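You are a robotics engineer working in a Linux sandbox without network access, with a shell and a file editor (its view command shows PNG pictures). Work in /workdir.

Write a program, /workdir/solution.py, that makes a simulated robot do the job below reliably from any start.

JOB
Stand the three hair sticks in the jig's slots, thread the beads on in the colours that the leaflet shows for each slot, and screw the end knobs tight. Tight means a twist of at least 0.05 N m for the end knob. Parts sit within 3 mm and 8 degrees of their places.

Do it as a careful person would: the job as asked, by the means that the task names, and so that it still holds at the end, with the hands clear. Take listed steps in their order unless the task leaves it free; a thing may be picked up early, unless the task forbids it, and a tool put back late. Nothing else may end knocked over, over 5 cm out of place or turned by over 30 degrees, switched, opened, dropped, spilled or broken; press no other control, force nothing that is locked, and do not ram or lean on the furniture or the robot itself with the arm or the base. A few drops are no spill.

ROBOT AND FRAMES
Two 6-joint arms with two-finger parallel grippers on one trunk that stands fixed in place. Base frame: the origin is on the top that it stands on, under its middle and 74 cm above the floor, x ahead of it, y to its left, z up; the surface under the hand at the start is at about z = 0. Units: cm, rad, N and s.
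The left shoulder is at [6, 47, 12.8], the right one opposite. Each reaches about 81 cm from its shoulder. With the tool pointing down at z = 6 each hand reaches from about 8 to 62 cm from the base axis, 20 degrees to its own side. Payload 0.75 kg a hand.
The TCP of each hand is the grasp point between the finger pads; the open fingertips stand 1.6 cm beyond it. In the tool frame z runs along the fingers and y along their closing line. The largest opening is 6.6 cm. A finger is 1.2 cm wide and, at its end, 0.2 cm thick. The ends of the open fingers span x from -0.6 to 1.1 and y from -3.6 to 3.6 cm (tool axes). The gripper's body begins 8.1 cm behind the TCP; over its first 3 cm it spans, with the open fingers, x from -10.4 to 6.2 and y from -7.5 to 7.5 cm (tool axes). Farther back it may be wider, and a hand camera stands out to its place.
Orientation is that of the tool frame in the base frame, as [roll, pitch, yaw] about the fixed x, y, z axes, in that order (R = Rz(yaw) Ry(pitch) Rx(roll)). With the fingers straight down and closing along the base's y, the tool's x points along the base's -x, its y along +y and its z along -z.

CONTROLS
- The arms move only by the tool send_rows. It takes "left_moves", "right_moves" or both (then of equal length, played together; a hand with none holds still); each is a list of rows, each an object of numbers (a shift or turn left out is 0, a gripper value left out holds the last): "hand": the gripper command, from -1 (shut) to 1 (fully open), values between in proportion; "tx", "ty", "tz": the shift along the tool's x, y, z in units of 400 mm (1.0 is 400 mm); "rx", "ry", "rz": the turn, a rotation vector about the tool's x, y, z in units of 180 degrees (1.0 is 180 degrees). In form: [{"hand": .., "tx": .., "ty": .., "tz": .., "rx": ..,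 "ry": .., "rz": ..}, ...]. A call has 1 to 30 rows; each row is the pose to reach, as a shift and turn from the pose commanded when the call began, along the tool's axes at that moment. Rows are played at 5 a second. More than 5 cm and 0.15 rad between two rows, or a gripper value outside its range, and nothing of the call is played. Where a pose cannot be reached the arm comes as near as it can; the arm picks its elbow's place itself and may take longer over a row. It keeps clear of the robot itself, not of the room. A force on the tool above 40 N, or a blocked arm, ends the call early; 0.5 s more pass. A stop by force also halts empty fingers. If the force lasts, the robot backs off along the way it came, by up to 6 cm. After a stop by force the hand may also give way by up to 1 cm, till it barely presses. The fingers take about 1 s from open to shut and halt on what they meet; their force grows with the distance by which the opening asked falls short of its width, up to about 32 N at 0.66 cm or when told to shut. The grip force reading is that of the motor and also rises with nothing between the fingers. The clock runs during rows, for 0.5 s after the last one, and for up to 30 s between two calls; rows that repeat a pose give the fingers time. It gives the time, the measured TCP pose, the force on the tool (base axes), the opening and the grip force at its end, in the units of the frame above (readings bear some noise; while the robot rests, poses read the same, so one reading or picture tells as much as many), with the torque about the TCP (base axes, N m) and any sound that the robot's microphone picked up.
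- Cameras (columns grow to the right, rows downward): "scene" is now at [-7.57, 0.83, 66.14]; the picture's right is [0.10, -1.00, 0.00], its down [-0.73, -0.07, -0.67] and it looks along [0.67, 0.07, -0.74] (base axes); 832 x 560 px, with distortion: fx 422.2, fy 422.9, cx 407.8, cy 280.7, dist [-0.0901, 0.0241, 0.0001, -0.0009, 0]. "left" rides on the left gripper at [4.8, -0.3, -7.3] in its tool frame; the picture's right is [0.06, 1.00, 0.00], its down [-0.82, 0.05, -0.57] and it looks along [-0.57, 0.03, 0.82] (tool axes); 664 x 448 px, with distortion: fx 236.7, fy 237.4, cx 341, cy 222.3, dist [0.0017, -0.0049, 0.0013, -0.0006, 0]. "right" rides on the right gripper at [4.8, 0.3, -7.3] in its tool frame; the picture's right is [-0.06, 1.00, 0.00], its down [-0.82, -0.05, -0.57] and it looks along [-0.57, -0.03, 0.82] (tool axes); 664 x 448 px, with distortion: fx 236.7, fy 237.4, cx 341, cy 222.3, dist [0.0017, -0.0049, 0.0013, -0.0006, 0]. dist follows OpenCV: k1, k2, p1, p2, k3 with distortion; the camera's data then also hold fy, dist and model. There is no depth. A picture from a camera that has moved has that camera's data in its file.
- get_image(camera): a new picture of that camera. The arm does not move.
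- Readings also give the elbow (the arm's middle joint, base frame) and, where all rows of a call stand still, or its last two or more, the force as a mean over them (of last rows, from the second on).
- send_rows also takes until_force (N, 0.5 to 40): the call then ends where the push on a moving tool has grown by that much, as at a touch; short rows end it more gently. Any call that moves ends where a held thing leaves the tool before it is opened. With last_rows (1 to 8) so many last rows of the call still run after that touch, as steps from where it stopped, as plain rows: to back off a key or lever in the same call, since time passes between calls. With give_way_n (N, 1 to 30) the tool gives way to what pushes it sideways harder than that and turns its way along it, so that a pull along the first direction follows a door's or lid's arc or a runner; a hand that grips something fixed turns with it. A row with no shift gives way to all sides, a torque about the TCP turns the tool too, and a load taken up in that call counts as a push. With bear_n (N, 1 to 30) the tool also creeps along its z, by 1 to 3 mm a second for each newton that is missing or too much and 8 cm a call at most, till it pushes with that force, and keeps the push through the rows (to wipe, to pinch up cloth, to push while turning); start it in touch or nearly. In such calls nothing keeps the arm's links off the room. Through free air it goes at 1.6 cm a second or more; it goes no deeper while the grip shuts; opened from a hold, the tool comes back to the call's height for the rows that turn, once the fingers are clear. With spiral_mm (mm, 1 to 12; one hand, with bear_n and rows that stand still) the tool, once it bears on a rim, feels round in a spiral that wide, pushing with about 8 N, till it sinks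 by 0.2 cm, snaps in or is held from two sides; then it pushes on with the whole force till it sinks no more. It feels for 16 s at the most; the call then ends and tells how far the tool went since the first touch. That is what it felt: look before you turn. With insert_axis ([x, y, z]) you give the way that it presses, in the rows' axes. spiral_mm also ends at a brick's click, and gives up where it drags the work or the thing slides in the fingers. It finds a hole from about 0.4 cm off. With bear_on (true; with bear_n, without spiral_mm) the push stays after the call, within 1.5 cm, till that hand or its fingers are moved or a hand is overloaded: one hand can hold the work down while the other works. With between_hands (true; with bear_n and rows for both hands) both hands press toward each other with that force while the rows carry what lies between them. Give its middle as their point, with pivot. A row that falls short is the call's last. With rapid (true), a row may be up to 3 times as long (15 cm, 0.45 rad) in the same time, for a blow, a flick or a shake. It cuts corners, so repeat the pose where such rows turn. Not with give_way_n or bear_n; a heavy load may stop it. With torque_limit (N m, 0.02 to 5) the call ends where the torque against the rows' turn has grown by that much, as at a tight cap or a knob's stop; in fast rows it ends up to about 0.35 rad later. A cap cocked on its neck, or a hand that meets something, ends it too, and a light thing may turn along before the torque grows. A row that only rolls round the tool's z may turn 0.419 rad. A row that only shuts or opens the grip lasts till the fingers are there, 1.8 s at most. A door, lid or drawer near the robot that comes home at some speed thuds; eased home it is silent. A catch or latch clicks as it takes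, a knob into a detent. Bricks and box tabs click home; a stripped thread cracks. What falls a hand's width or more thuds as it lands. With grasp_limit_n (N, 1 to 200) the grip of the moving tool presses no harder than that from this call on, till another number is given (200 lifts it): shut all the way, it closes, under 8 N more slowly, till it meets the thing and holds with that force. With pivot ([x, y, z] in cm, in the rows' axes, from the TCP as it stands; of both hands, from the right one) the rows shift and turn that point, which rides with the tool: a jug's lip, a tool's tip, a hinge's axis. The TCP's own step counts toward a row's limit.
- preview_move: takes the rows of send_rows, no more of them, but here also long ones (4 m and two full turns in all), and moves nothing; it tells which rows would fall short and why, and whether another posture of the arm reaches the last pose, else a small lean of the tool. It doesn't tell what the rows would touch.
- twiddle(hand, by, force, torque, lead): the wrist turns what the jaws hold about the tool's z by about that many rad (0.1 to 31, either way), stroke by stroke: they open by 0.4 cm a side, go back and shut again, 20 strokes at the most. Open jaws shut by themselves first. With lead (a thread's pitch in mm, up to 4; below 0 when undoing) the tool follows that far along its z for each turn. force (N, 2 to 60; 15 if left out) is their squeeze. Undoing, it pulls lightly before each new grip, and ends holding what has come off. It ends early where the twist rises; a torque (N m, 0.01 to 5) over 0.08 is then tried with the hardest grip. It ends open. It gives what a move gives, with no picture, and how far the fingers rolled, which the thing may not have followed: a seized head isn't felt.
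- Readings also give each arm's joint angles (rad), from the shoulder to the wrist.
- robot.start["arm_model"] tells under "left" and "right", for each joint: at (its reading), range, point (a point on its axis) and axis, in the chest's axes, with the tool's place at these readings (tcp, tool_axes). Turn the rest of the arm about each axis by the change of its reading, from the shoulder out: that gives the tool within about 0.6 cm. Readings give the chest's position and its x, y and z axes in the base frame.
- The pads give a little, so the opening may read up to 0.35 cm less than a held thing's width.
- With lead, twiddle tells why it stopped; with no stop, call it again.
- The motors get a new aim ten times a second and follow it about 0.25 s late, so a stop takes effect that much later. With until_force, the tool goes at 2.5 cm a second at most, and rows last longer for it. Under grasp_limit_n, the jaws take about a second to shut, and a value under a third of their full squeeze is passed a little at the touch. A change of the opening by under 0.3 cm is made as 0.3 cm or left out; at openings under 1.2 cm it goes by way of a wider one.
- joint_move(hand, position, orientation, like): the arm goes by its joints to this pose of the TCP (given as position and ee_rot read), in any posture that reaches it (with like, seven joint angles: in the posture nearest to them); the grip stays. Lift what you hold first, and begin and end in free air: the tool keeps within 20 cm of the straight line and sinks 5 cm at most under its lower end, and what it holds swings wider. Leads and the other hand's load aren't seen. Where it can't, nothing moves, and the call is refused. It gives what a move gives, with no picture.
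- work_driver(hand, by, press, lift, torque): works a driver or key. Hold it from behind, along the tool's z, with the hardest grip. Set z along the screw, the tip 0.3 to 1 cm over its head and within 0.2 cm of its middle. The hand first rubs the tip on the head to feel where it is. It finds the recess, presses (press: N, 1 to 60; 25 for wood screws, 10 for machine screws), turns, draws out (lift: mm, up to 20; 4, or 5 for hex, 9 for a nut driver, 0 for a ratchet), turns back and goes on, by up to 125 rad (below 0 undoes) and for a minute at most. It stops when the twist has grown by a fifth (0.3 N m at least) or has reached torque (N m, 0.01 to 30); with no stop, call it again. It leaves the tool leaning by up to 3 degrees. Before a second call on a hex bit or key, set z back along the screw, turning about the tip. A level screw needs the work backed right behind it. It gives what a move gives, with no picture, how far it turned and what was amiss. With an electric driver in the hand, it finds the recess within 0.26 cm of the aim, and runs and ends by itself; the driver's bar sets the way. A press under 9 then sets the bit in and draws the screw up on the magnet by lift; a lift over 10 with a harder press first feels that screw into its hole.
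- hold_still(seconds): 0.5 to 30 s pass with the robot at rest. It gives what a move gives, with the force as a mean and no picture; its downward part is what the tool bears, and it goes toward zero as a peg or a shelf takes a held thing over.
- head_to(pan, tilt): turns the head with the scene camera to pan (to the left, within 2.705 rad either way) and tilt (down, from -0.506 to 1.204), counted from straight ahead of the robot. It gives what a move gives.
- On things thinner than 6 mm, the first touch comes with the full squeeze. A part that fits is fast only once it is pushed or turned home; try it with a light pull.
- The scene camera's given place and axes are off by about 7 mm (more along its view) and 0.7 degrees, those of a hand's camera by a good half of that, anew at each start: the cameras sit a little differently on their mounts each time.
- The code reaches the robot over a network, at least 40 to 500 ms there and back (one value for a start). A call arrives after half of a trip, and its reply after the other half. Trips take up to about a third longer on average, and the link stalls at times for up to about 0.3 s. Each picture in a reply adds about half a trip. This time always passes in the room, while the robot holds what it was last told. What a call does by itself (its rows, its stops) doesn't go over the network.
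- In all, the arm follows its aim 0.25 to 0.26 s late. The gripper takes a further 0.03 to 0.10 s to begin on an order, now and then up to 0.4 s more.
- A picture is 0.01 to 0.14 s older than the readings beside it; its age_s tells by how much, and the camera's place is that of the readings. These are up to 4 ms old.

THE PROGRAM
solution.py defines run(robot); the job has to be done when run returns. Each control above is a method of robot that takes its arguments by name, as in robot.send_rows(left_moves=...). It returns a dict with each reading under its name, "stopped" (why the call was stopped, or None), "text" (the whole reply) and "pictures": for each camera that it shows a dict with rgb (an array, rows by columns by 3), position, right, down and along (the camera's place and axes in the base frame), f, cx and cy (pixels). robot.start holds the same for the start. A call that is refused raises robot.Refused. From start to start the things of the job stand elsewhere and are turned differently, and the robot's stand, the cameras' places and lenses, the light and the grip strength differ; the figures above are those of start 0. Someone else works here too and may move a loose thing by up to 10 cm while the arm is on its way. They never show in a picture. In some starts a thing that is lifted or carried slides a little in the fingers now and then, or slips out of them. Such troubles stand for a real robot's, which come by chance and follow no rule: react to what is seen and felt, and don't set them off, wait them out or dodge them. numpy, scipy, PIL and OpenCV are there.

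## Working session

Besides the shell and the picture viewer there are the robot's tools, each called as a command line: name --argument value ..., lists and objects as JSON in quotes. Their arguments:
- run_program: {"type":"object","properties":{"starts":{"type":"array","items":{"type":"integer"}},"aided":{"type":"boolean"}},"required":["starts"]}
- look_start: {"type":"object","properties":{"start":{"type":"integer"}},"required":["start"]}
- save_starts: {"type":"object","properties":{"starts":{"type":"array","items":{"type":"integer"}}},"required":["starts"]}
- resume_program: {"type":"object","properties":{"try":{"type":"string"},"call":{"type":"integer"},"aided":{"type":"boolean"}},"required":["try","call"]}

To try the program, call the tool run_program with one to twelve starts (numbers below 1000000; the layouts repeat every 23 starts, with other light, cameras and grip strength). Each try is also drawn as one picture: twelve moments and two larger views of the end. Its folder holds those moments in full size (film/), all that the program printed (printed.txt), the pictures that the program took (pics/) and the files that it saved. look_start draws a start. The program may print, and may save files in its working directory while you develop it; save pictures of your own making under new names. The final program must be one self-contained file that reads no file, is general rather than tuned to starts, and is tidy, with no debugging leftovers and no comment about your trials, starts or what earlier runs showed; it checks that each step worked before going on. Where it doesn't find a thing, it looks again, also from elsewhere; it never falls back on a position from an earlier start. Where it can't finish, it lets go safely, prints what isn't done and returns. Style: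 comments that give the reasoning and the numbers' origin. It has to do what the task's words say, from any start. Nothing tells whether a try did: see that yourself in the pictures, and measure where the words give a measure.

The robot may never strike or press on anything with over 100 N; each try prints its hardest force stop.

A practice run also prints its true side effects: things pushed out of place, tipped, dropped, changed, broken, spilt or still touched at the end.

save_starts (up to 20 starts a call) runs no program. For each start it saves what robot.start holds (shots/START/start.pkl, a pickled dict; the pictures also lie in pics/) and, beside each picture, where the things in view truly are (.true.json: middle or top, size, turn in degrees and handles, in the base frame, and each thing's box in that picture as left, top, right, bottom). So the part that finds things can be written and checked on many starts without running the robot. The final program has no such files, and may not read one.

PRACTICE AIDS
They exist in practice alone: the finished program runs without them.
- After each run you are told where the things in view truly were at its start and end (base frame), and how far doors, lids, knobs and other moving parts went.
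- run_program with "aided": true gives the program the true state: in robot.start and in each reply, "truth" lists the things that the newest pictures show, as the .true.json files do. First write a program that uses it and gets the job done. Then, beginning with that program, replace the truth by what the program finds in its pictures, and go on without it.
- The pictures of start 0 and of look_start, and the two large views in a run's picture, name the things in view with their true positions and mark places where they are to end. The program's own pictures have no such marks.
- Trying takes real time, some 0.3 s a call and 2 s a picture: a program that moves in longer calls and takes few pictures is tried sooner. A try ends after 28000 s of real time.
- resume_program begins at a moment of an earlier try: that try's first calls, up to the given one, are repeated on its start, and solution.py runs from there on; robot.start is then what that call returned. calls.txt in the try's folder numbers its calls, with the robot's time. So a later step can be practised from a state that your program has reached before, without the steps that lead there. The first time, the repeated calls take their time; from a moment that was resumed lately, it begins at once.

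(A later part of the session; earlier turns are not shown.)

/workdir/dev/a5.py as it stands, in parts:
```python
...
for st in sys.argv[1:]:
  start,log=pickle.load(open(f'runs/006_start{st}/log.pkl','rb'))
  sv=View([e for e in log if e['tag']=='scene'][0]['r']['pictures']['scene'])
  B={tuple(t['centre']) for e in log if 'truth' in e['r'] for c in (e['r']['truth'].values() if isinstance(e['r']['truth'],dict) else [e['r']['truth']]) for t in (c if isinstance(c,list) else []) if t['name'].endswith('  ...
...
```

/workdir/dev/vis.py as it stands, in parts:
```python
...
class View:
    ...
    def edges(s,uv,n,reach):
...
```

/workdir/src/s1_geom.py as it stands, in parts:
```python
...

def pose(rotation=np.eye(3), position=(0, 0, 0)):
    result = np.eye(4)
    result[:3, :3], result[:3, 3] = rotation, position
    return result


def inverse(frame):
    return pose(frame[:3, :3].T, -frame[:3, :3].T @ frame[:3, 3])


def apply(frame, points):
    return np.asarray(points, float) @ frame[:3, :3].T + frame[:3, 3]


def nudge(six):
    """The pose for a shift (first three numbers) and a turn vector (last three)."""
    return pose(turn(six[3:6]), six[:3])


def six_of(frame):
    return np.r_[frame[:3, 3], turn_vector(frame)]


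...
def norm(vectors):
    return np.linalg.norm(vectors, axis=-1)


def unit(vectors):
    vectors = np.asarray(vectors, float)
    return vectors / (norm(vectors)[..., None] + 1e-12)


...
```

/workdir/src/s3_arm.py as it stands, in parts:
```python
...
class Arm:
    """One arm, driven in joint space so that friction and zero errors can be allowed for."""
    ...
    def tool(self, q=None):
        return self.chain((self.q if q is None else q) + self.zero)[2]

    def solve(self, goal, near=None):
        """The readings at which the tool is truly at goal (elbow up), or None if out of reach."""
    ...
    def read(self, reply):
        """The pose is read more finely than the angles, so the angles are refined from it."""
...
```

View /workdir/v/a.png

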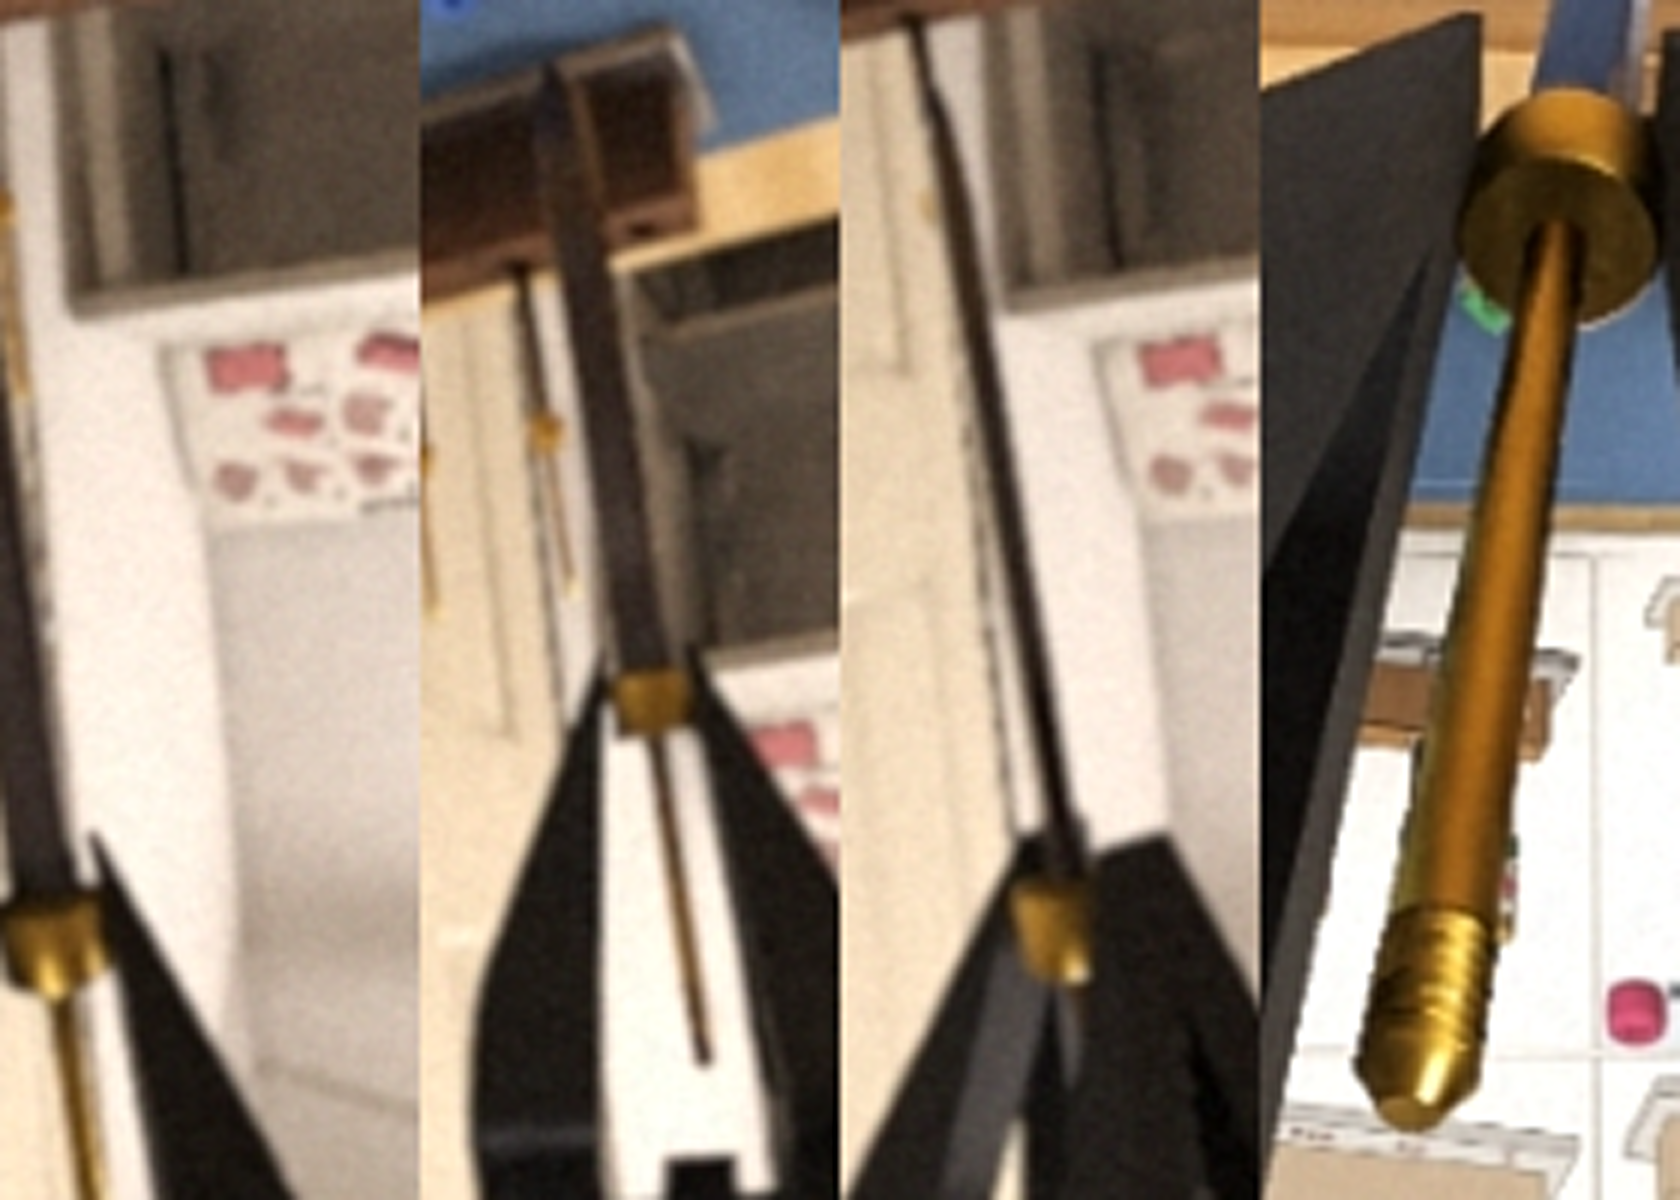

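```bash
cd /workdir; python - <<'E'
import numpy as np,cv2
ims=[]
for n in (3,5,8):
    a=cv2.imread(f'runs/006_start2/pics/00{n}_left.png')[140:448]
    a=(255*(a/255)**.55).astype(np.uint8)
    a=cv2.resize(a,None,fx=2.5,fy=2.5,interpolation=cv2.INTER_CUBIC)
    for x in range(0,664,50): cv2.putText(a,str(x),(int(x*2.5),12),0,.4,(0,0,255)); cv2.line(a,(int((x+.5)*2.5),0),(int((x+.5)*2.5),20),(0,0,255))
    for y in range(150,448,50): cv2.putText(a,str(y),(0,int((y-140)*2.5)),0,.4,(0,0,255)); cv2.line(a,(0,int((y-139.5)*2.5)),(20,int((y-139.5)*2.5)),(0,0,255))
    ims.append(a)
cv2.imwrite('v/a.png',np.vstack([ims[0],ims[2]]))
E
```

```text
(no output)
```

View /workdir/v/a.png

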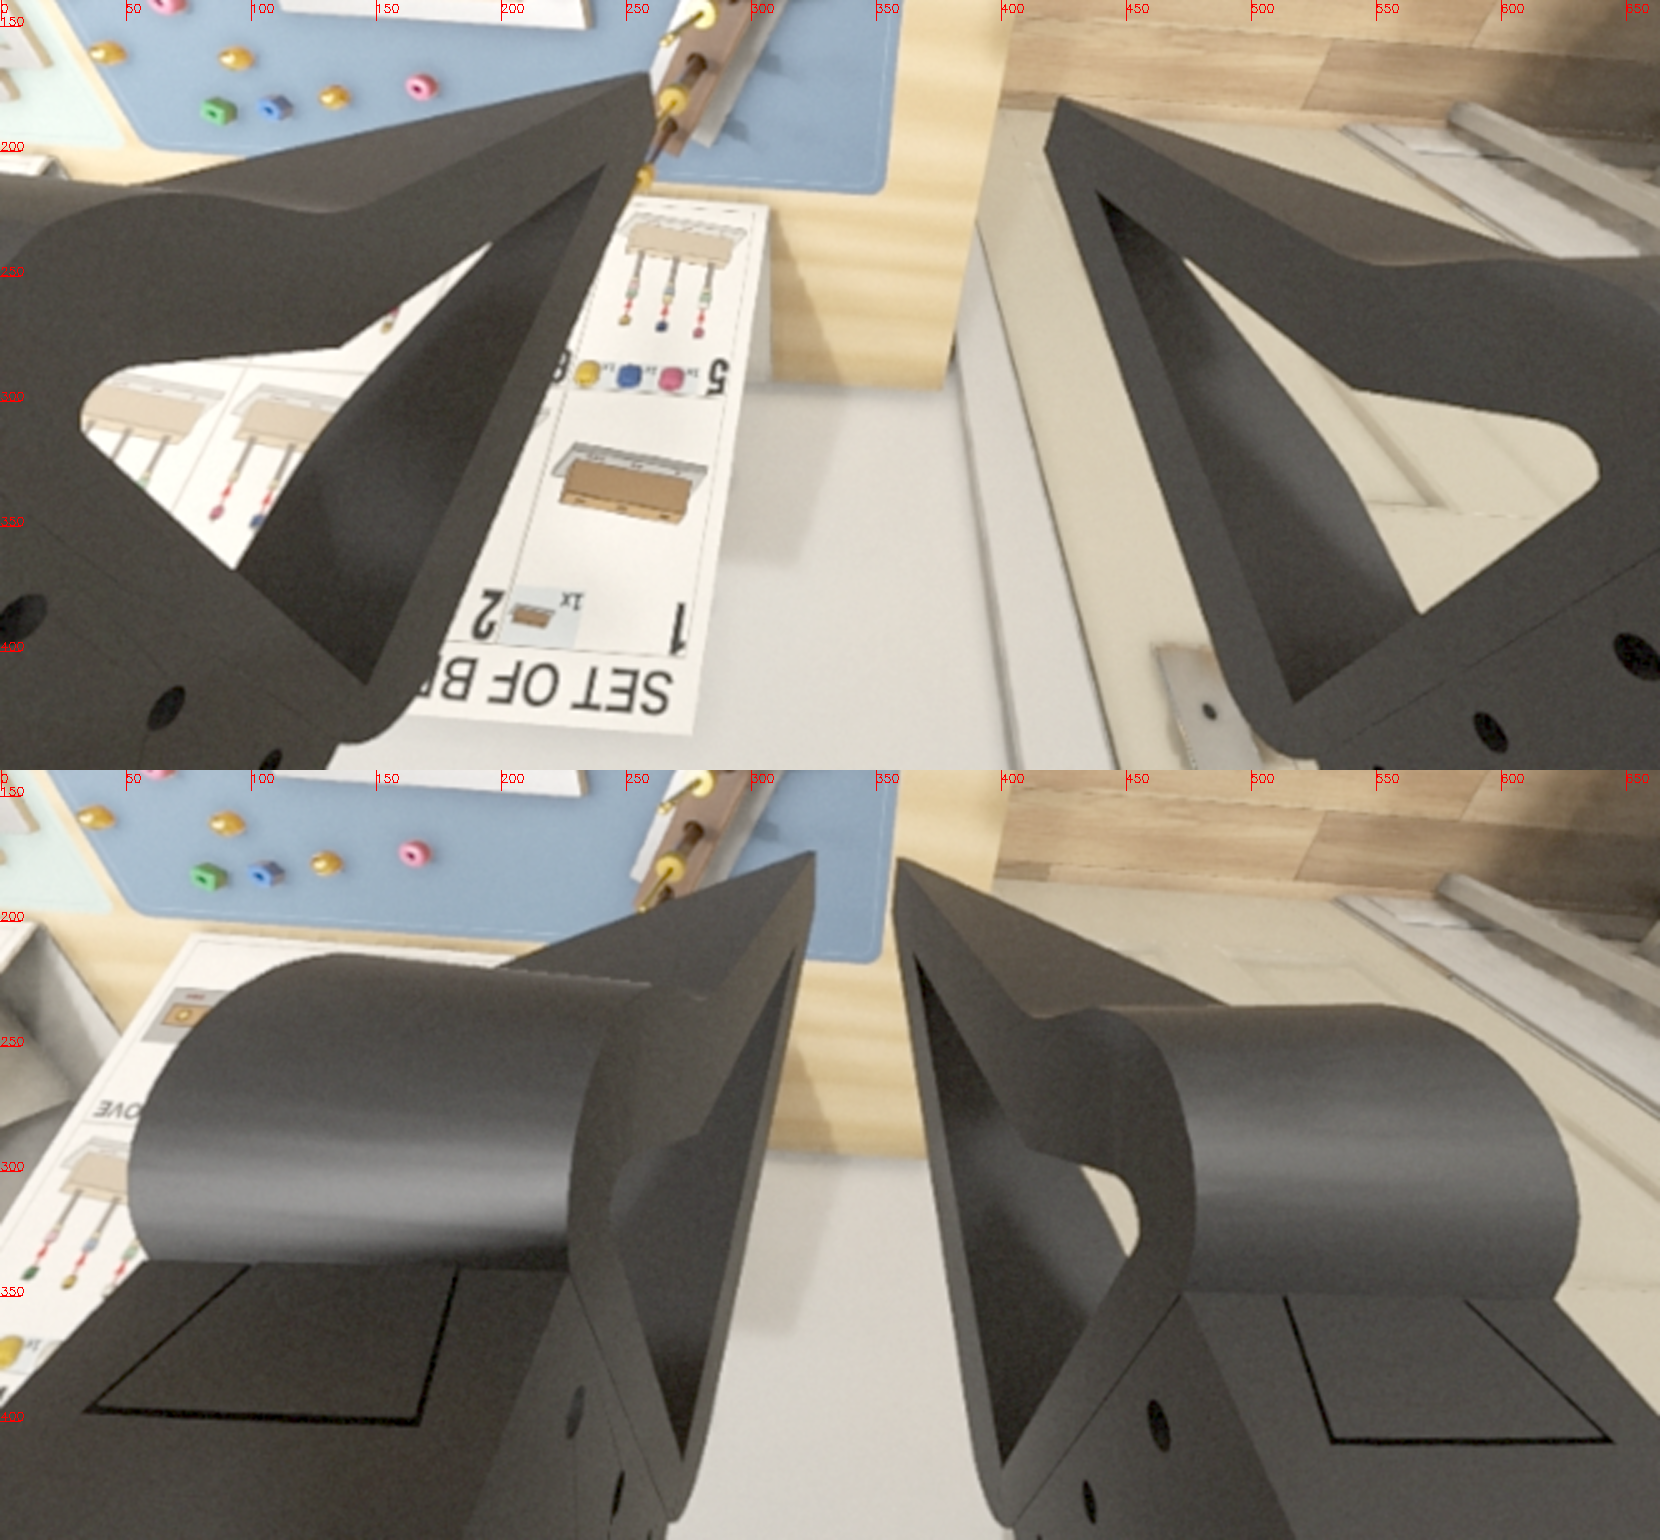

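```bash
cd /workdir; cat > src/s2_view.py <<'E'


# ---------------------------------------------------------------- pictures and edge fitting

STEP = 0.5      # px between the samples of a profile across an edge
RANDOM = np.random.default_rng(0)


def sample(image, pixels):
    grid = np.asarray(pixels, np.float32).reshape(len(pixels), -1, 2)
    values = cv2.remap(image, grid[..., 0], grid[..., 1], cv2.INTER_LINEAR, borderMode=cv2.BORDER_REPLICATE)
    return values.reshape(np.shape(pixels)[:-1] + image.shape[2:])


class View:
    """A picture with its lens. camera is its best known pose, free marks what no finger hides."""

    def __init__(self, picture):
        self.image = np.asarray(picture["rgb"], np.float32)
        self.focal = np.array([picture["f"], picture.get("fy", picture["f"])])
        self.centre = np.array([picture["cx"], picture["cy"]])
        self.distortion = np.array(picture.get("dist", np.zeros(5)), float)
        axes = np.transpose([picture["right"], picture["down"], picture["along"]])
        self.camera = pose(Rotation.from_matrix(axes).as_matrix(), picture["position"])
        self.free = np.pad(np.ones(np.subtract(self.image.shape[:2], 4), np.uint8), 2)

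    def project(self, points, frame=None):
        """Pixels of points; frame is their pose in the camera (default: they are in the base frame)."""
        points = apply(inverse(self.camera) if frame is None else frame, points)
        x, y = np.moveaxis(points[..., :2] / np.maximum(points[..., 2:], 0.3), -1, 0)
        k1, k2, p1, p2, k3 = self.distortion
        r = np.minimum(x * x + y * y, 4)
        scale = 1 + r * (k1 + r * (k2 + r * k3))
        return np.stack([x * scale + 2 * p1 * x * y + p2 * (r + 2 * x * x),
                         y * scale + 2 * p2 * x * y + p1 * (r + 2 * y * y)], -1) * self.focal + self.centre

    def ray(self, pixel):
        """The direction of a pixel in the camera's axes."""
        lens = np.array([[self.focal[0], 0, self.centre[0]], [0, self.focal[1], self.centre[1]], [0, 0, 1]])
        return unit(np.r_[cv2.undistortPoints(np.reshape(pixel, (1, 1, 2)).astype(float), lens,
                                              self.distortion).ravel(), 1])

    def on_level(self, pixel, z):
        ray = self.camera[:3, :3] @ self.ray(pixel)
        return self.camera[:3, 3] + ray * (z - self.camera[2, 3]) / ray[2]

    def shows(self, pixels):
        return sample(self.free, np.clip(pixels, -9, 9999)) > 0

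    def profiles(self, pixels, normals, reach):
        """Offsets along the normals, the colours there, and how fast these change."""
        offsets = np.arange(-int(reach / STEP) - 4, int(reach / STEP) + 5) * STEP
        line = pixels[:, None] + offsets[:, None] * normals[:, None]
        along = normals[:, None, ::-1] * [-1, 1]
        colours = sum(sample(self.image, line + k * along) for k in (-1, 0, 1)) / 3
        return offsets[1:-1], colours[:, 1:-1], norm(colours[:, 2:] - colours[:, :-2])


def nearest_edges(offsets, strength, reach):
    """Each profile's best edge near offset 0, to a fraction of a pixel, and its strength."""
    peak = strength >= ndimage.maximum_filter1d(strength, 3, axis=1)
    best = np.clip((peak * np.sqrt(strength) * np.exp(-0.5 * (offsets / reach) ** 2)).argmax(1), 2, len(offsets) - 3)
    around = np.take_along_axis(strength, best[:, None] + np.arange(-2, 3), 1)
    weights = np.maximum(around - 0.4 * around[:, 2:3], 0) + 1e-6
    return offsets[best] + STEP * (weights @ np.arange(-2, 3)) / weights.sum(1), around[:, 2]


def along_lines(view, frame, starts, ends, spacing):
    """Points about spacing px apart on straight edges, with their pixels and normals."""
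    starts, ends = np.asarray(starts, float), np.asarray(ends, float)
    run = view.project(ends, frame) - view.project(starts, frame)
    length = np.r_[0, np.cumsum(np.minimum(norm(run), 600))]
    at = np.arange(spacing / 2, length[-1], spacing)
    edge = np.searchsorted(length, at) - 1
    share = (at - length[edge]) / np.diff(length)[edge]
    points = starts[edge] + (ends - starts)[edge] * share[:, None]
    return points, view.project(points, frame), unit(run[edge, ::-1] * [1, -1])


def pixel_motion(view, frame, points, normals):
    """How far each point moves along its normal for each of the six motions of the frame."""
    still = view.project(points, frame)
    return np.stack([((view.project(points, frame @ nudge(motion)) - still) * normals).sum(1) / 1e-4
                     for motion in np.eye(6) * 1e-4], 1)


def search_motion(offsets, evidence, motion, centre, spread):
    """The motion that puts most points on edges: random trials, narrowing down on the best."""
    trials = centre + RANDOM.normal(size=(3000, 6)) * spread
    rows = np.arange(len(evidence))
    for blur in (2.5, 2, 1.5, 1, 0.7, 0.5):
        smooth = ndimage.gaussian_filter1d(evidence, blur / STEP, axis=1, mode="constant")
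        smooth[:, [0, -1]] = 0
        index = np.clip((trials @ motion.T - offsets[0]) / STEP + 0.5, 0, len(offsets) - 1).astype(int)
        score = smooth[rows, index].mean(1) - 0.004 * (((trials - centre) / (spread + 1e-9)) ** 2).sum(1)
        elite = trials[np.argsort(-score)[:40]]
        a, b, c = elite[RANDOM.integers(40, size=(3, 1000))]
        trials = np.vstack([elite, a + 0.5 * (b - c) + 0.02 * RANDOM.normal(size=(1000, 6)) * spread])
    return elite[0]


class Fit:
    """Moves a frame, along its own axes and within spread, till a model's edges lie on the pictures'.

    sights pairs each view with its camera's pose in the frame's parent. edges(view, frame in
    the camera) gives points, pixels and outward normals. Wide reaches are searched, narrow
    ones refined. support is the share of the points that end on an edge."""

    def __init__(self, edges, sights, frame, spread, reaches=(8, 3, 1.5, 1.5), cue=None):
        self.frame, self.support, self.count = frame, 0.0, 0
        spread = np.asarray(spread, float) + 1e-6
        for reach in reaches:
            parts = []
            for view, camera in sights:
                local = inverse(camera) @ self.frame
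                points, pixels, normals = edges(view, local)
                if len(points):
                    offsets, colours, strength = view.profiles(pixels, normals, reach)
                    parts.append((points, pixels, normals, strength * (cue(colours) if cue else 1),
                                  pixel_motion(view, local, points, normals)))
            if sum(len(part[0]) for part in parts) < 12:
                self.support, self.count = 0.0, 0
                return
            self.points, pixels, self.normals, strength, motion = (np.concatenate(x) for x in zip(*parts))
            back = six_of(inverse(self.frame) @ frame)
            if reach > 3:
                self.frame = self.frame @ nudge(search_motion(offsets, strength / (strength + 30), motion, back, spread))
                continue
            found, strength = nearest_edges(offsets, strength, reach)
            step = np.zeros(6)
            for scale in (reach, reach / 2, reach / 3, reach / 3):
                # Neighbouring points err together, so one counts as good to 1 px only.
                weights = strength ** 2 / (strength ** 2 + 12 ** 2) / (1 + ((found - motion @ step) / scale) ** 2) ** 2
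                self.information = motion.T * weights @ motion + np.diag(spread ** -2)
                step = np.linalg.solve(self.information, motion.T * weights @ found + back / spread ** 2)
            self.frame = self.frame @ nudge(step)
            self.good = (np.abs(found - motion @ step) < 0.7) & (strength > 8)
            self.pixels = pixels + found[:, None] * self.normals
            self.support, self.count = self.good.mean(), self.good.sum()
E
cat > dev/lib.py <<'E'
import sys,glob,pickle,json
for f in sorted(glob.glob('/workdir/src/s*.py')): exec(compile(open(f).read(),f,'exec'))
np.set_printoptions(precision=2, suppress=True, linewidth=170)
def draw(v,layers,s=3,box=None,gamma=1.,text=None):
    H,W=v.image.shape[:2]
    x0,y0,x1,y1=map(int,box if box is not None else (0,0,W,H))
    src=np.pad((255*np.clip(v.image/255,0,1)**gamma).astype(np.uint8),((200,200),(200,200),(0,0)))
    im=cv2.resize(src[y0+200:y1+200,x0+200:x1+200,::-1].copy(),None,fx=s,fy=s,interpolation=cv2.INTER_CUBIC)
    for U,c in zip(layers,[(0,255,0),(0,0,255),(255,0,255),(255,255,0)]):
        for u in np.reshape(U,(-1,2)):
            if np.all(np.abs(u)<5000): cv2.circle(im,(int((u[0]-x0+.5)*s),int((u[1]-y0+.5)*s)),1,c,-1)
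    if text: cv2.putText(im,text,(2,12),0,.45,(0,255,255),1)
    return im
def sheet(ims,cols,path='/workdir/v/a.png'):
    h=max(i.shape[0] for i in ims); w=max(i.shape[1] for i in ims)
    ims=[np.pad(i,((0,h-i.shape[0]),(0,w-i.shape[1]),(0,0))) for i in ims]
    while len(ims)%cols: ims.append(np.zeros_like(ims[0]))
    cv2.imwrite(path,np.vstack([np.hstack(ims[k:k+cols]) for k in range(0,len(ims),cols)]))
class Start:
    def __init__(s,start): s.start=start
E
cat > dev/f1.py <<'E'
exec(open('/workdir/dev/lib.py').read())
D=[]
def add(key,start,side,pic,rep):
    A=Arm(Start(start),side); A.read(rep); v=View(pic); D.append((key,v,inverse(A.tool())@v.camera,A.width))
for st in (1,2,4,7,9,10,11):
    start,log=pickle.load(open(f'runs/006_start{st}/log.pkl','rb'))
    for e in log:
        if e['tag'] in('open','half','narrow'): add((st,'left'),start,'left',e['r']['pictures']['left'],e['prev'])
for st in range(12):
    s=pickle.load(open(f'shots/{st}/start.pkl','rb'))
    for side in('left','right'): add((st,side),s,side,s['pictures'][side],s)
keys=sorted({d[0] for d in D})
# xa xb z g | xbf gbf | t xaf taf
m=np.array([.75,-.3,1.6,0.,-3.,0.,.1,2.2,2.0])
def lines(m,w):
    S=[];E=[]
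    for s in(-1,1):
        y=lambda d:s*(w/2+d)
        A=np.array((m[0],y(m[3]),m[2]));B=np.array((m[1],y(m[3]),m[2]));Bf=np.array((m[4],y(m[5]),-5.));A2=np.array((m[0],y(m[6]),m[2]));Af=np.array((m[7],y(m[8]),-2.5))
        for a,b,lo,hi in((A,B,.15,.85),(B,Bf,.05,.85),(A2,Af,.08,.7)): S.append(a+(b-a)*lo);E.append(a+(b-a)*hi)
    return np.array(S),np.array(E)
T=np.concatenate([np.c_[[i]*n,(np.arange(n)+.5)/n] for i,n in enumerate([10,24,20]*2)]); I=T[:,0].astype(int)
def pts(m,w): S,E=lines(m,w); return S[I]+(E-S)[I]*T[:,1:],(E-S)[I]
def ed(w):
    def f(v,fr):
        P,d=pts(m,w); uv=v.project(P,fr); n=unit((v.project(P+d*.001,fr)-uv)[:,::-1]*[1,-1]); return P,uv,n
    return f
X={k:np.zeros(6) for k in keys}
cue=lambda c:(ndimage.minimum_filter1d(c.max(2),7,axis=1)<80)
for it in range(4):
    O=[]
    for k,v,M,w in D:
        fr=inverse(M@nudge(X[k])); f=Fit(ed(w),[(v,np.eye(4))],fr,[.4]*3+[.015]*3 if it<2 else [.1]*3+[.005]*3,(25,8,3,2) if it<2 else (3,2,1.5),cue)
        O.append((f.pixels,f.normals,f.good,f.support))
        if it<2 and (w<4 or k[1]=='right' or k[0] in(0,3,5,6,8)): X[k]=six_of(inverse(M)@inverse(f.frame))
    def res(z):
        o=[(z[:9]-m)*.1,(z[9:].reshape(-1,6)/([.35]*3+[.007]*3)).ravel()*.6]
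        for (k,v,M,w),(px,n,g,s) in zip(D,O):
            i=keys.index(k); o.append(((v.project(pts(z[:9],w)[0],inverse(M@nudge(z[9+6*i:15+6*i])))-px)*n).sum(1)[g]*(s>.3))
        return np.concatenate(o)
    s=least_squares(res,np.r_[m,np.ravel([X[k] for k in keys])],loss='soft_l1',f_scale=.5,max_nfev=8,x_scale='jac')
    m=s.x[:9]; X={k:s.x[9+6*i:15+6*i] for i,k in enumerate(keys)}
    print(m,np.median(np.abs(s.fun)),np.array([o[3] for o in O]))
for k in keys: print(k,X[k][:3],np.degrees(X[k][3:]))
print(np.std(list(X.values()),0)*[1,1,1,57,57,57])
sheet([draw(v,[v.project(pts(m,w)[0],inverse(M@nudge(X[k])))],2,(150,140,550,400),.6) for k,v,M,w in D[3:6]+D[18:21]],3)
E
time python dev/f1.py
```

```text
[ 0.75 -0.3   1.6   0.   -3.    0.    0.1   2.2   2.  ] 0.0 [0.19 0.23 0.21 0.22 0.24 0.24 0.22 0.24 0.11 0.22 0.26 0.26 0.19 0.25 0.23 0.24 0.22 0.23 0.15 0.21 0.22 0.21 0.14 0.24 0.2  0.22 0.28 0.2  0.29 0.2  0.2  0.23 0.22
 0.17 0.19 0.22 0.22 0.14 0.19 0.2  0.2  0.25 0.2  0.24 0.19]
[ 0.75 -0.3   1.6   0.   -3.    0.    0.1   2.2   2.  ] 0.0 [0.19 0.23 0.22 0.23 0.23 0.24 0.22 0.23 0.14 0.2  0.24 0.26 0.24 0.24 0.22 0.22 0.21 0.24 0.15 0.22 0.22 0.21 0.15 0.23 0.2  0.22 0.28 0.2  0.28 0.22 0.19 0.24 0.22
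 0.14 0.22 0.24 0.23 0.15 0.2  0.2  0.23 0.24 0.22 0.27 0.2 ]
[ 0.75 -0.3   1.6   0.   -3.    0.    0.1   2.2   2.  ] 0.0 [0.08 0.04 0.03 0.23 0.24 0.24 0.02 0.03 0.06 0.08 0.05 0.07 0.05 0.06 0.05 0.25 0.23 0.26 0.08 0.08 0.07 0.23 0.11 0.06 0.1  0.22 0.07 0.24 0.11 0.02 0.08 0.19 0.11
 0.14 0.22 0.06 0.23 0.14 0.13 0.13 0.23 0.24 0.17 0.06 0.06]
[ 0.75 -0.3   1.6   0.   -3.    0.    0.1   2.2   2.  ] 0.0 [0.06 0.03 0.03 0.23 0.23 0.24 0.02 0.04 0.06 0.09 0.06 0.06 0.05 0.06 0.06 0.09 0.06 0.07 0.07 0.06 0.06 0.24 0.13 0.05 0.05 0.23 0.03 0.24 0.11 0.02 0.1  0.19 0.13
 0.15 0.06 0.07 0.21 0.13 0.06 0.05 0.23 0.22 0.17 0.06 0.05]
(0, 'left') [ 0.  0. -0.] [0. 0. 0.]
(0, 'right') [0. 0. 0.] [0. 0. 0.]
(1, 'left') [0. 0. 0.] [ 0. -0.  0.]
(1, 'right') [-0. -0. -0.] [0. 0. 0.]
(2, 'left') [0. 0. 0.] [0. 0. 0.]
(2, 'right') [-0.  0.  0.] [0. 0. 0.]
(3, 'left') [ 0. -0.  0.] [0. 0. 0.]
(3, 'right') [0. 0. 0.] [ 0.  0. -0.]
(4, 'left') [ 0. -0.  0.] [-0. -0.  0.]
(4, 'right') [ 0. -0.  0.] [ 0.  0. -0.]
(5, 'left') [-0. -0.  0.] [-0.  0.  0.]
(5, 'right') [-0.  0. -0.] [-0.  0. -0.]
(6, 'left') [0. 0. 0.] [-0.  0.  0.]
(6, 'right') [0. 0. 0.] [0. 0. 0.]
(7, 'left') [ 0.  0. -0.] [ 0.  0. -0.]
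(7, 'right') [0. 0. 0.] [0. 0. 0.]
(8, 'left') [-0. -0.  0.] [-0. -0.  0.]
(8, 'right') [-0.  0.  0.] [-0.  0.  0.]
(9, 'left') [-0. -0.  0.] [ 0.  0. -0.]
(9, 'right') [-0. -0.  0.] [0. 0. 0.]
(10, 'left') [-0.  0.  0.] [ 0.  0. -0.]
(10, 'right') [0. 0. 0.] [-0.  0.  0.]
(11, 'left') [ 0.  0. -0.] [ 0.  0. -0.]
(11, 'right') [-0. -0.  0.] [0. 0. 0.]
[0. 0. 0. 0. 0. 0.]
real	0m11.335s
user	0m14.388s
sys	0m0.383s
```

```bash
cd /workdir; cat > dev/f0.py <<'E'
exec(open('/workdir/dev/f1.py').read().split("keys=")[0])
(_,v,M,w),_,(_,v2,M2,w2)=D[3:6]
def f(z):
    fr=inverse(M@nudge(np.r_[z[:3],0,0,0])); o=[z[:3]*.3]
    for P,(a,b,c,d) in ((z[3:6],((259.5,168.5),(423,178.5),(325.5,172),(358.5,175))),(z[6:9],((261,190),(417.5,199.5),(325,194),(357,196)))):
        for s,ww,u in((-1,w,a),(1,w,b),(-1,w2,c),(1,w2,d)): o.append(v.project([P[0],s*(ww/2+P[1]),P[2]],fr)-u)
    for P0,P,zz,(a,b,c,d) in ((z[6:9],z[9:11],-5,((166,418),(492,411),(277,420),(392,420))),(z[3:6],z[11:13],-2.5,((52,213.5),(607,241),(197,219),(490,234)))):
        for s,ww,u in((-1,w,a),(1,w,b),(-1,w2,c),(1,w2,d)):
            p=v.project([[P0[0],s*(ww/2+P0[1]),P0[2]],[P[0],s*(ww/2+P[1]),zz]],fr); o.append([unit(p[1]-p[0])[::-1]*[1,-1]@(u-p[0])])
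    return np.concatenate(o)
s=least_squares(f,[0,0,0,.7,0,1.6,-.3,0,1.6,-3,0,2,2]); print(s.x,s.fun)
E
python dev/f0.py
```

```text
[ 0.09  0.3  -0.41  0.97  0.02  1.19  0.04  0.03  1.1  -2.14  0.67  1.71  1.79] [ 0.03  0.09 -0.12  0.07  0.38  0.02 -0.35  0.21  0.6   0.34 -0.52  0.76  0.68  0.75 -0.43 -0.18  0.03 -0.02 -0.25  0.82  0.65  0.35  0.62 -1.69 -1.62 -0.   -0.31]
```

```bash
cd /workdir; sed -i 's/^m=np.array.*/m=np.array([.88,-.1,1.5,.02,-2.2,.65,.1,1.62,1.7])/' dev/f1.py; sed -i 's/^for it in range(4)/for it in range(5)/; s/it<2/it<3/g' dev/f1.py; time python dev/f1.py
```

```text
[ 0.89 -0.07  1.39  0.02 -2.2   0.61  0.06  1.64  1.67] 0.24743523716584614 [0.56 0.67 0.76 0.58 0.65 0.66 0.59 0.6  0.71 0.65 0.64 0.82 0.59 0.68 0.86 0.71 0.7  0.78 0.55 0.75 0.92 0.62 0.75 0.64 0.69 0.67 0.61 0.6  0.55 0.63 0.59 0.57 0.61
 0.71 0.67 0.57 0.63 0.61 0.73 0.62 0.65 0.64 0.62 0.54 0.57]
[ 0.89 -0.05  1.35  0.02 -2.2   0.59  0.05  1.64  1.66] 0.23992859219369614 [0.75 0.81 0.91 0.79 0.81 0.89 0.8  0.82 0.91 0.77 0.81 0.91 0.81 0.8  1.   0.8  0.79 0.99 0.73 0.92 1.   0.78 0.69 0.78 0.78 0.78 0.73 0.75 0.66 0.8  0.68 0.72 0.77
 0.79 0.74 0.77 0.71 0.78 0.69 0.81 0.76 0.81 0.77 0.76 0.79]
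[ 0.86 -0.1   1.14  0.01 -2.33  0.62  0.19  1.59  1.77] 0.15951628955112918 [0.8  0.81 1.   0.8  0.81 1.   0.81 0.85 0.95 0.78 0.81 0.94 0.81 0.86 1.   0.81 0.81 0.98 0.78 0.96 0.99 0.81 0.81 0.8  0.8  0.81 0.81 0.81 0.76 0.81 0.81 0.81 0.81
 0.81 0.81 0.77 0.81 0.81 0.81 0.81 0.72 0.81 0.81 0.79 0.79]
[ 0.81 -0.16  1.23  0.   -2.46  0.64  0.2   1.56  1.8 ] 0.15871249491821526 [0.98 0.99 1.   0.97 1.   1.   0.99 1.   0.94 0.95 0.99 0.99 1.   1.   1.   0.99 1.   0.99 0.95 1.   0.99 1.   1.   0.97 0.99 0.96 0.97 0.99 0.95 1.   0.99 1.   1.
 1.   0.99 0.95 1.   1.   1.   0.99 0.99 0.99 1.   0.94 0.98]
[ 0.81 -0.17  1.27  0.   -2.48  0.65  0.2   1.57  1.82] 0.15171807736541104 [0.97 1.   1.   0.97 1.   1.   0.99 1.   0.92 0.96 0.99 0.99 1.   1.   1.   0.99 1.   0.99 0.96 1.   0.98 1.   1.   0.97 1.   0.96 0.97 0.99 0.95 0.99 0.99 1.   1.
 1.   1.   0.95 1.   1.   0.99 0.99 1.   1.   1.   0.94 0.98]
(0, 'left') [-0.02  0.13 -0.32] [-0.25  0.24 -0.25]
(0, 'right') [-0.12  0.11 -0.71] [0.04 0.32 0.4 ]
(1, 'left') [ 0.19  0.74 -0.1 ] [-0.03  0.1  -0.36]
(1, 'right') [ 0.26 -0.04 -0.13] [ 0.   -0.02 -0.19]
(2, 'left') [-0.06  0.48 -0.22] [ 0.51  0.79 -0.14]
(2, 'right') [ 0.27  0.69 -0.04] [ 0.17 -0.03 -0.08]
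(3, 'left') [-0.03  0.04 -0.06] [-0.15  0.54 -0.16]
(3, 'right') [0.16 0.44 0.42] [ 0.32 -0.21  0.01]
(4, 'left') [-0.39 -0.15 -0.28] [-0.06  0.49 -0.17]
(4, 'right') [ 0.07 -0.26  0.2 ] [0.3  0.14 0.04]
(5, 'left') [-0.12 -0.15 -0.35] [-0.03  0.7  -0.11]
(5, 'right') [ 0.2  -0.05 -0.8 ] [ 0.05 -0.16  0.49]
(6, 'left') [-0.34  0.53 -1.41] [ 0.36 -0.21  0.3 ]
(6, 'right') [-0.22  0.28 -0.1 ] [-0.37  0.1  -0.17]
(7, 'left') [0.33 0.25 0.01] [0.14 0.57 0.11]
(7, 'right') [-0.11 -0.11 -0.54] [-0.38 -0.54  0.34]
(8, 'left') [-0.23  0.13 -1.35] [ 0.08  0.26 -0.14]
(8, 'right') [ 0.26  0.11 -0.38] [-0.29 -0.14 -0.2 ]
(9, 'left') [ 0.19  0.17 -0.49] [ 0.15  0.55 -0.29]
(9, 'right') [-0.1   0.21 -0.08] [-0.07  0.04 -0.45]
(10, 'left') [ 0.05  0.3  -0.27] [0.08 0.61 0.33]
(10, 'right') [ 0.04 -0.08 -0.64] [-0.07 -0.12 -0.03]
(11, 'left') [-0.5   0.07 -0.72] [-0.34  0.29  0.01]
(11, 'right') [-0.48  0.65 -0.2 ] [-0.37  0.01 -0.23]
[0.24 0.27 0.42 0.24 0.33 0.24]
real	0m19.043s
user	0m26.448s
sys	0m0.280s
```

View /workdir/v/a.png

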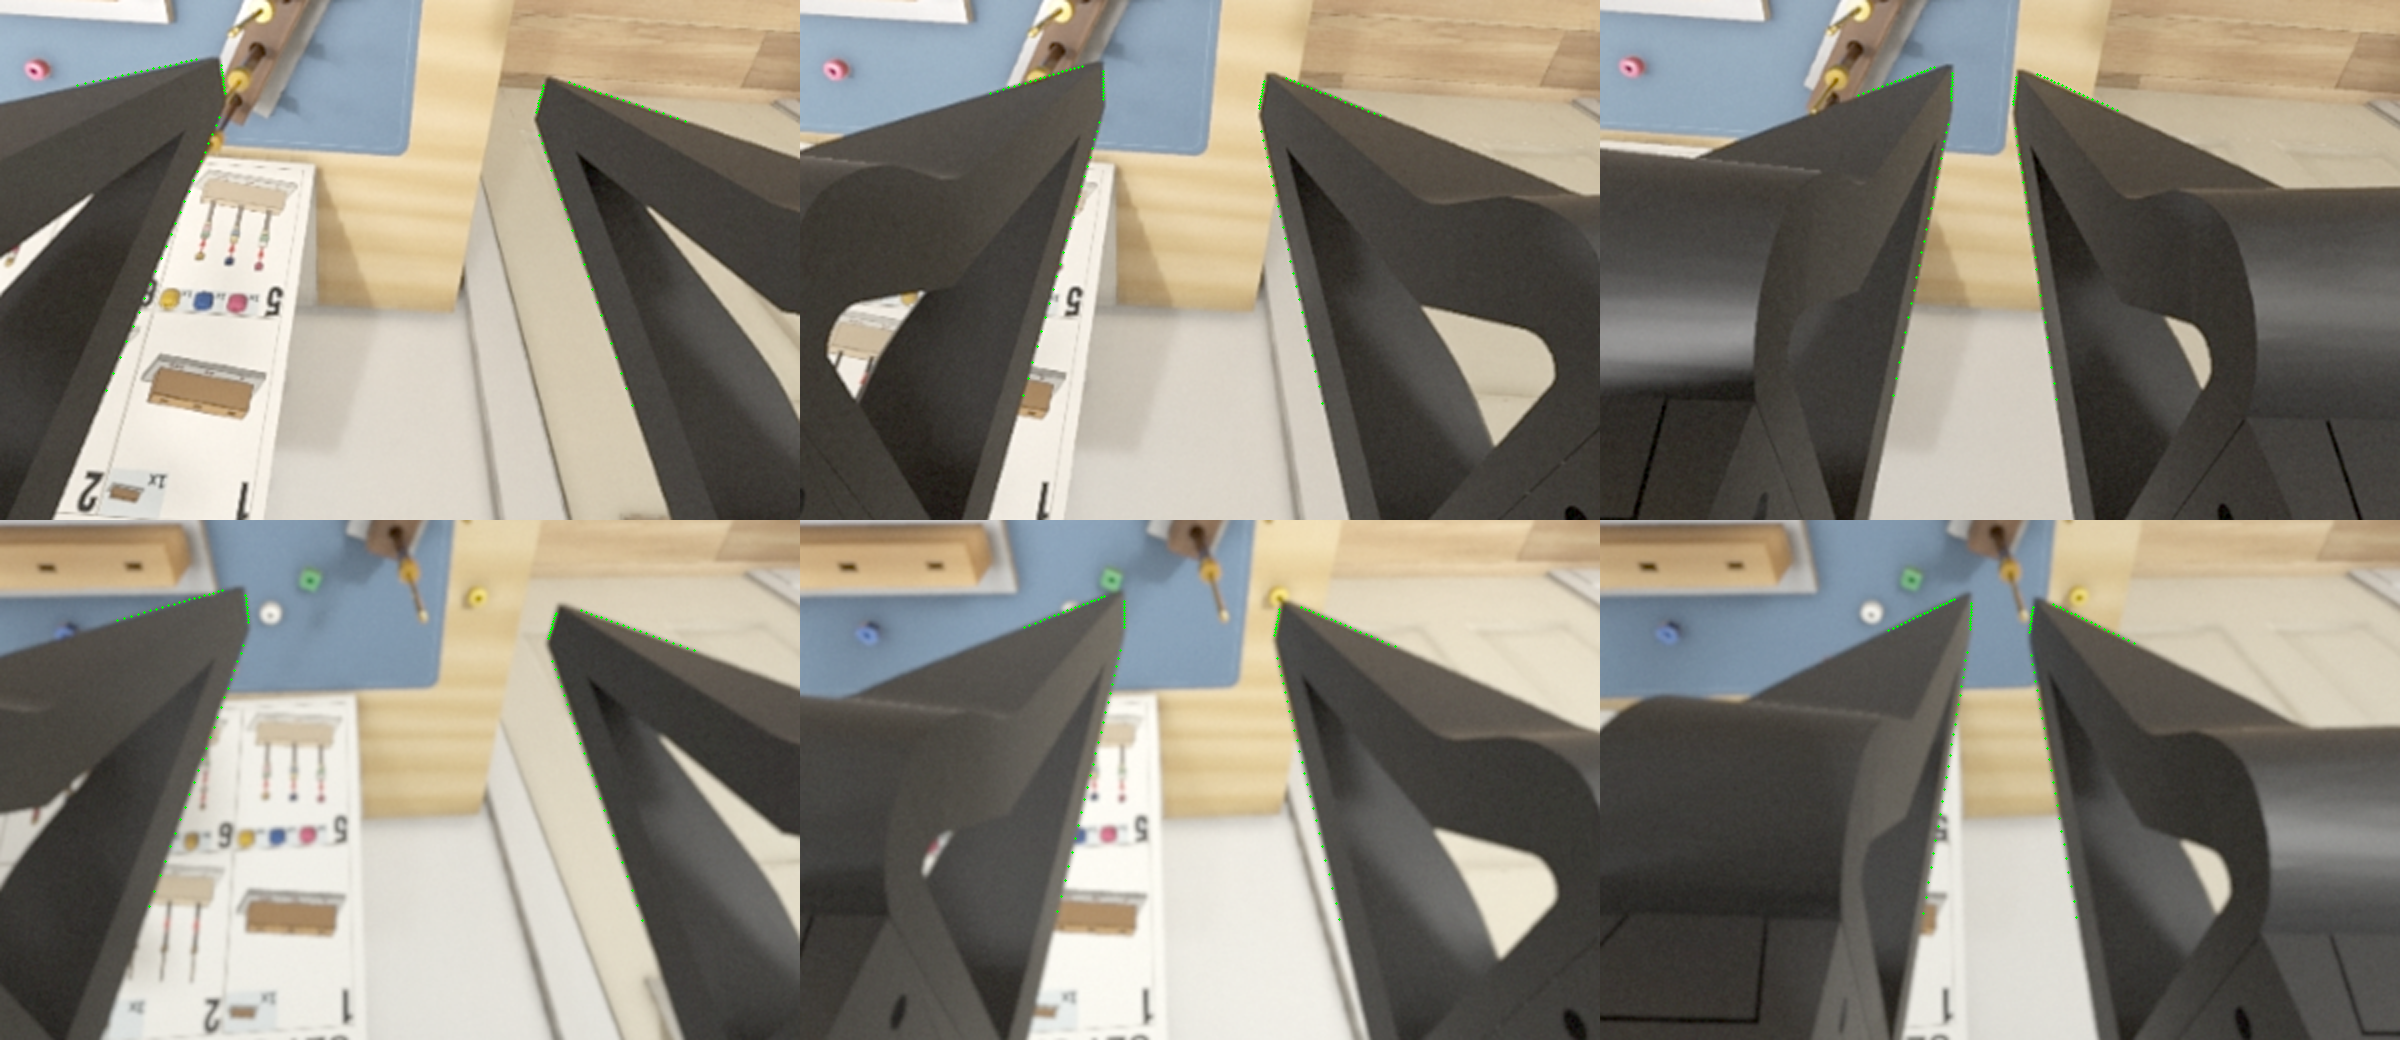

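```bash
cd /workdir; sed -i 's/^m=np.array.*/m=np.array([.77,-.21,1.6,.0,-2.62,.69,.2,1.58,1.95])/; s/o=\[(z\[:9\]-m)\*.1,/o=[[(z[2]-1.6)*100],/; s/max_nfev=8/max_nfev=25/; s/range(5)/range(3)/; s/it<3/it<1/g' dev/f1.py; cat >> dev/f1.py <<'E'
C=pickle.load(open('v/cal.pkl','rb'))
for k in keys:
    if (str(k[0]),k[1]) in C and k[1]=='left':
        x=C[str(k[0]),k[1]][0][10:]; print(k,X[k][:3]-x[:3],np.degrees(X[k][3:]-x[3:]))
for side in('left','right'): print(np.mean([X[k] for k in keys if k[1]==side],0)*[1,1,1,57,57,57])
print(m.round(3).tolist())
E
time python dev/f1.py | tail -12
```

```text
(11, 'right') [-0.48  0.48  0.08] [-0.32  0.01 -0.23]
[0.24 0.28 0.42 0.24 0.32 0.24]
(1, 'left') [-0.14 -0.27  0.01] [-0.31  0.36 -0.26]
(2, 'left') [-0.26 -0.45  0.42] [-0.15  0.93 -0.05]
(4, 'left') [-0.1   0.49 -0.62] [-0.09  0.43 -0.15]
(7, 'left') [-0.08  0.15 -0.01] [ 0.24  0.41 -0.01]
(9, 'left') [-0.2   0.29 -0.13] [ 0.33  0.74 -0.03]
(10, 'left') [-0.07  0.24  0.12] [0.58 0.3  0.07]
(11, 'left') [-0.08  0.28  0.02] [0.77 0.42 0.01]
[-0.08  0.04 -0.19  0.06  0.4  -0.07]
[ 0.02 -0.01  0.03 -0.02 -0.05 -0.01]
[0.791, -0.188, 1.599, 0.005, -2.623, 0.681, 0.197, 1.609, 1.967]
real	0m11.199s
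user	0m15.154s
sys	0m0.256s
```

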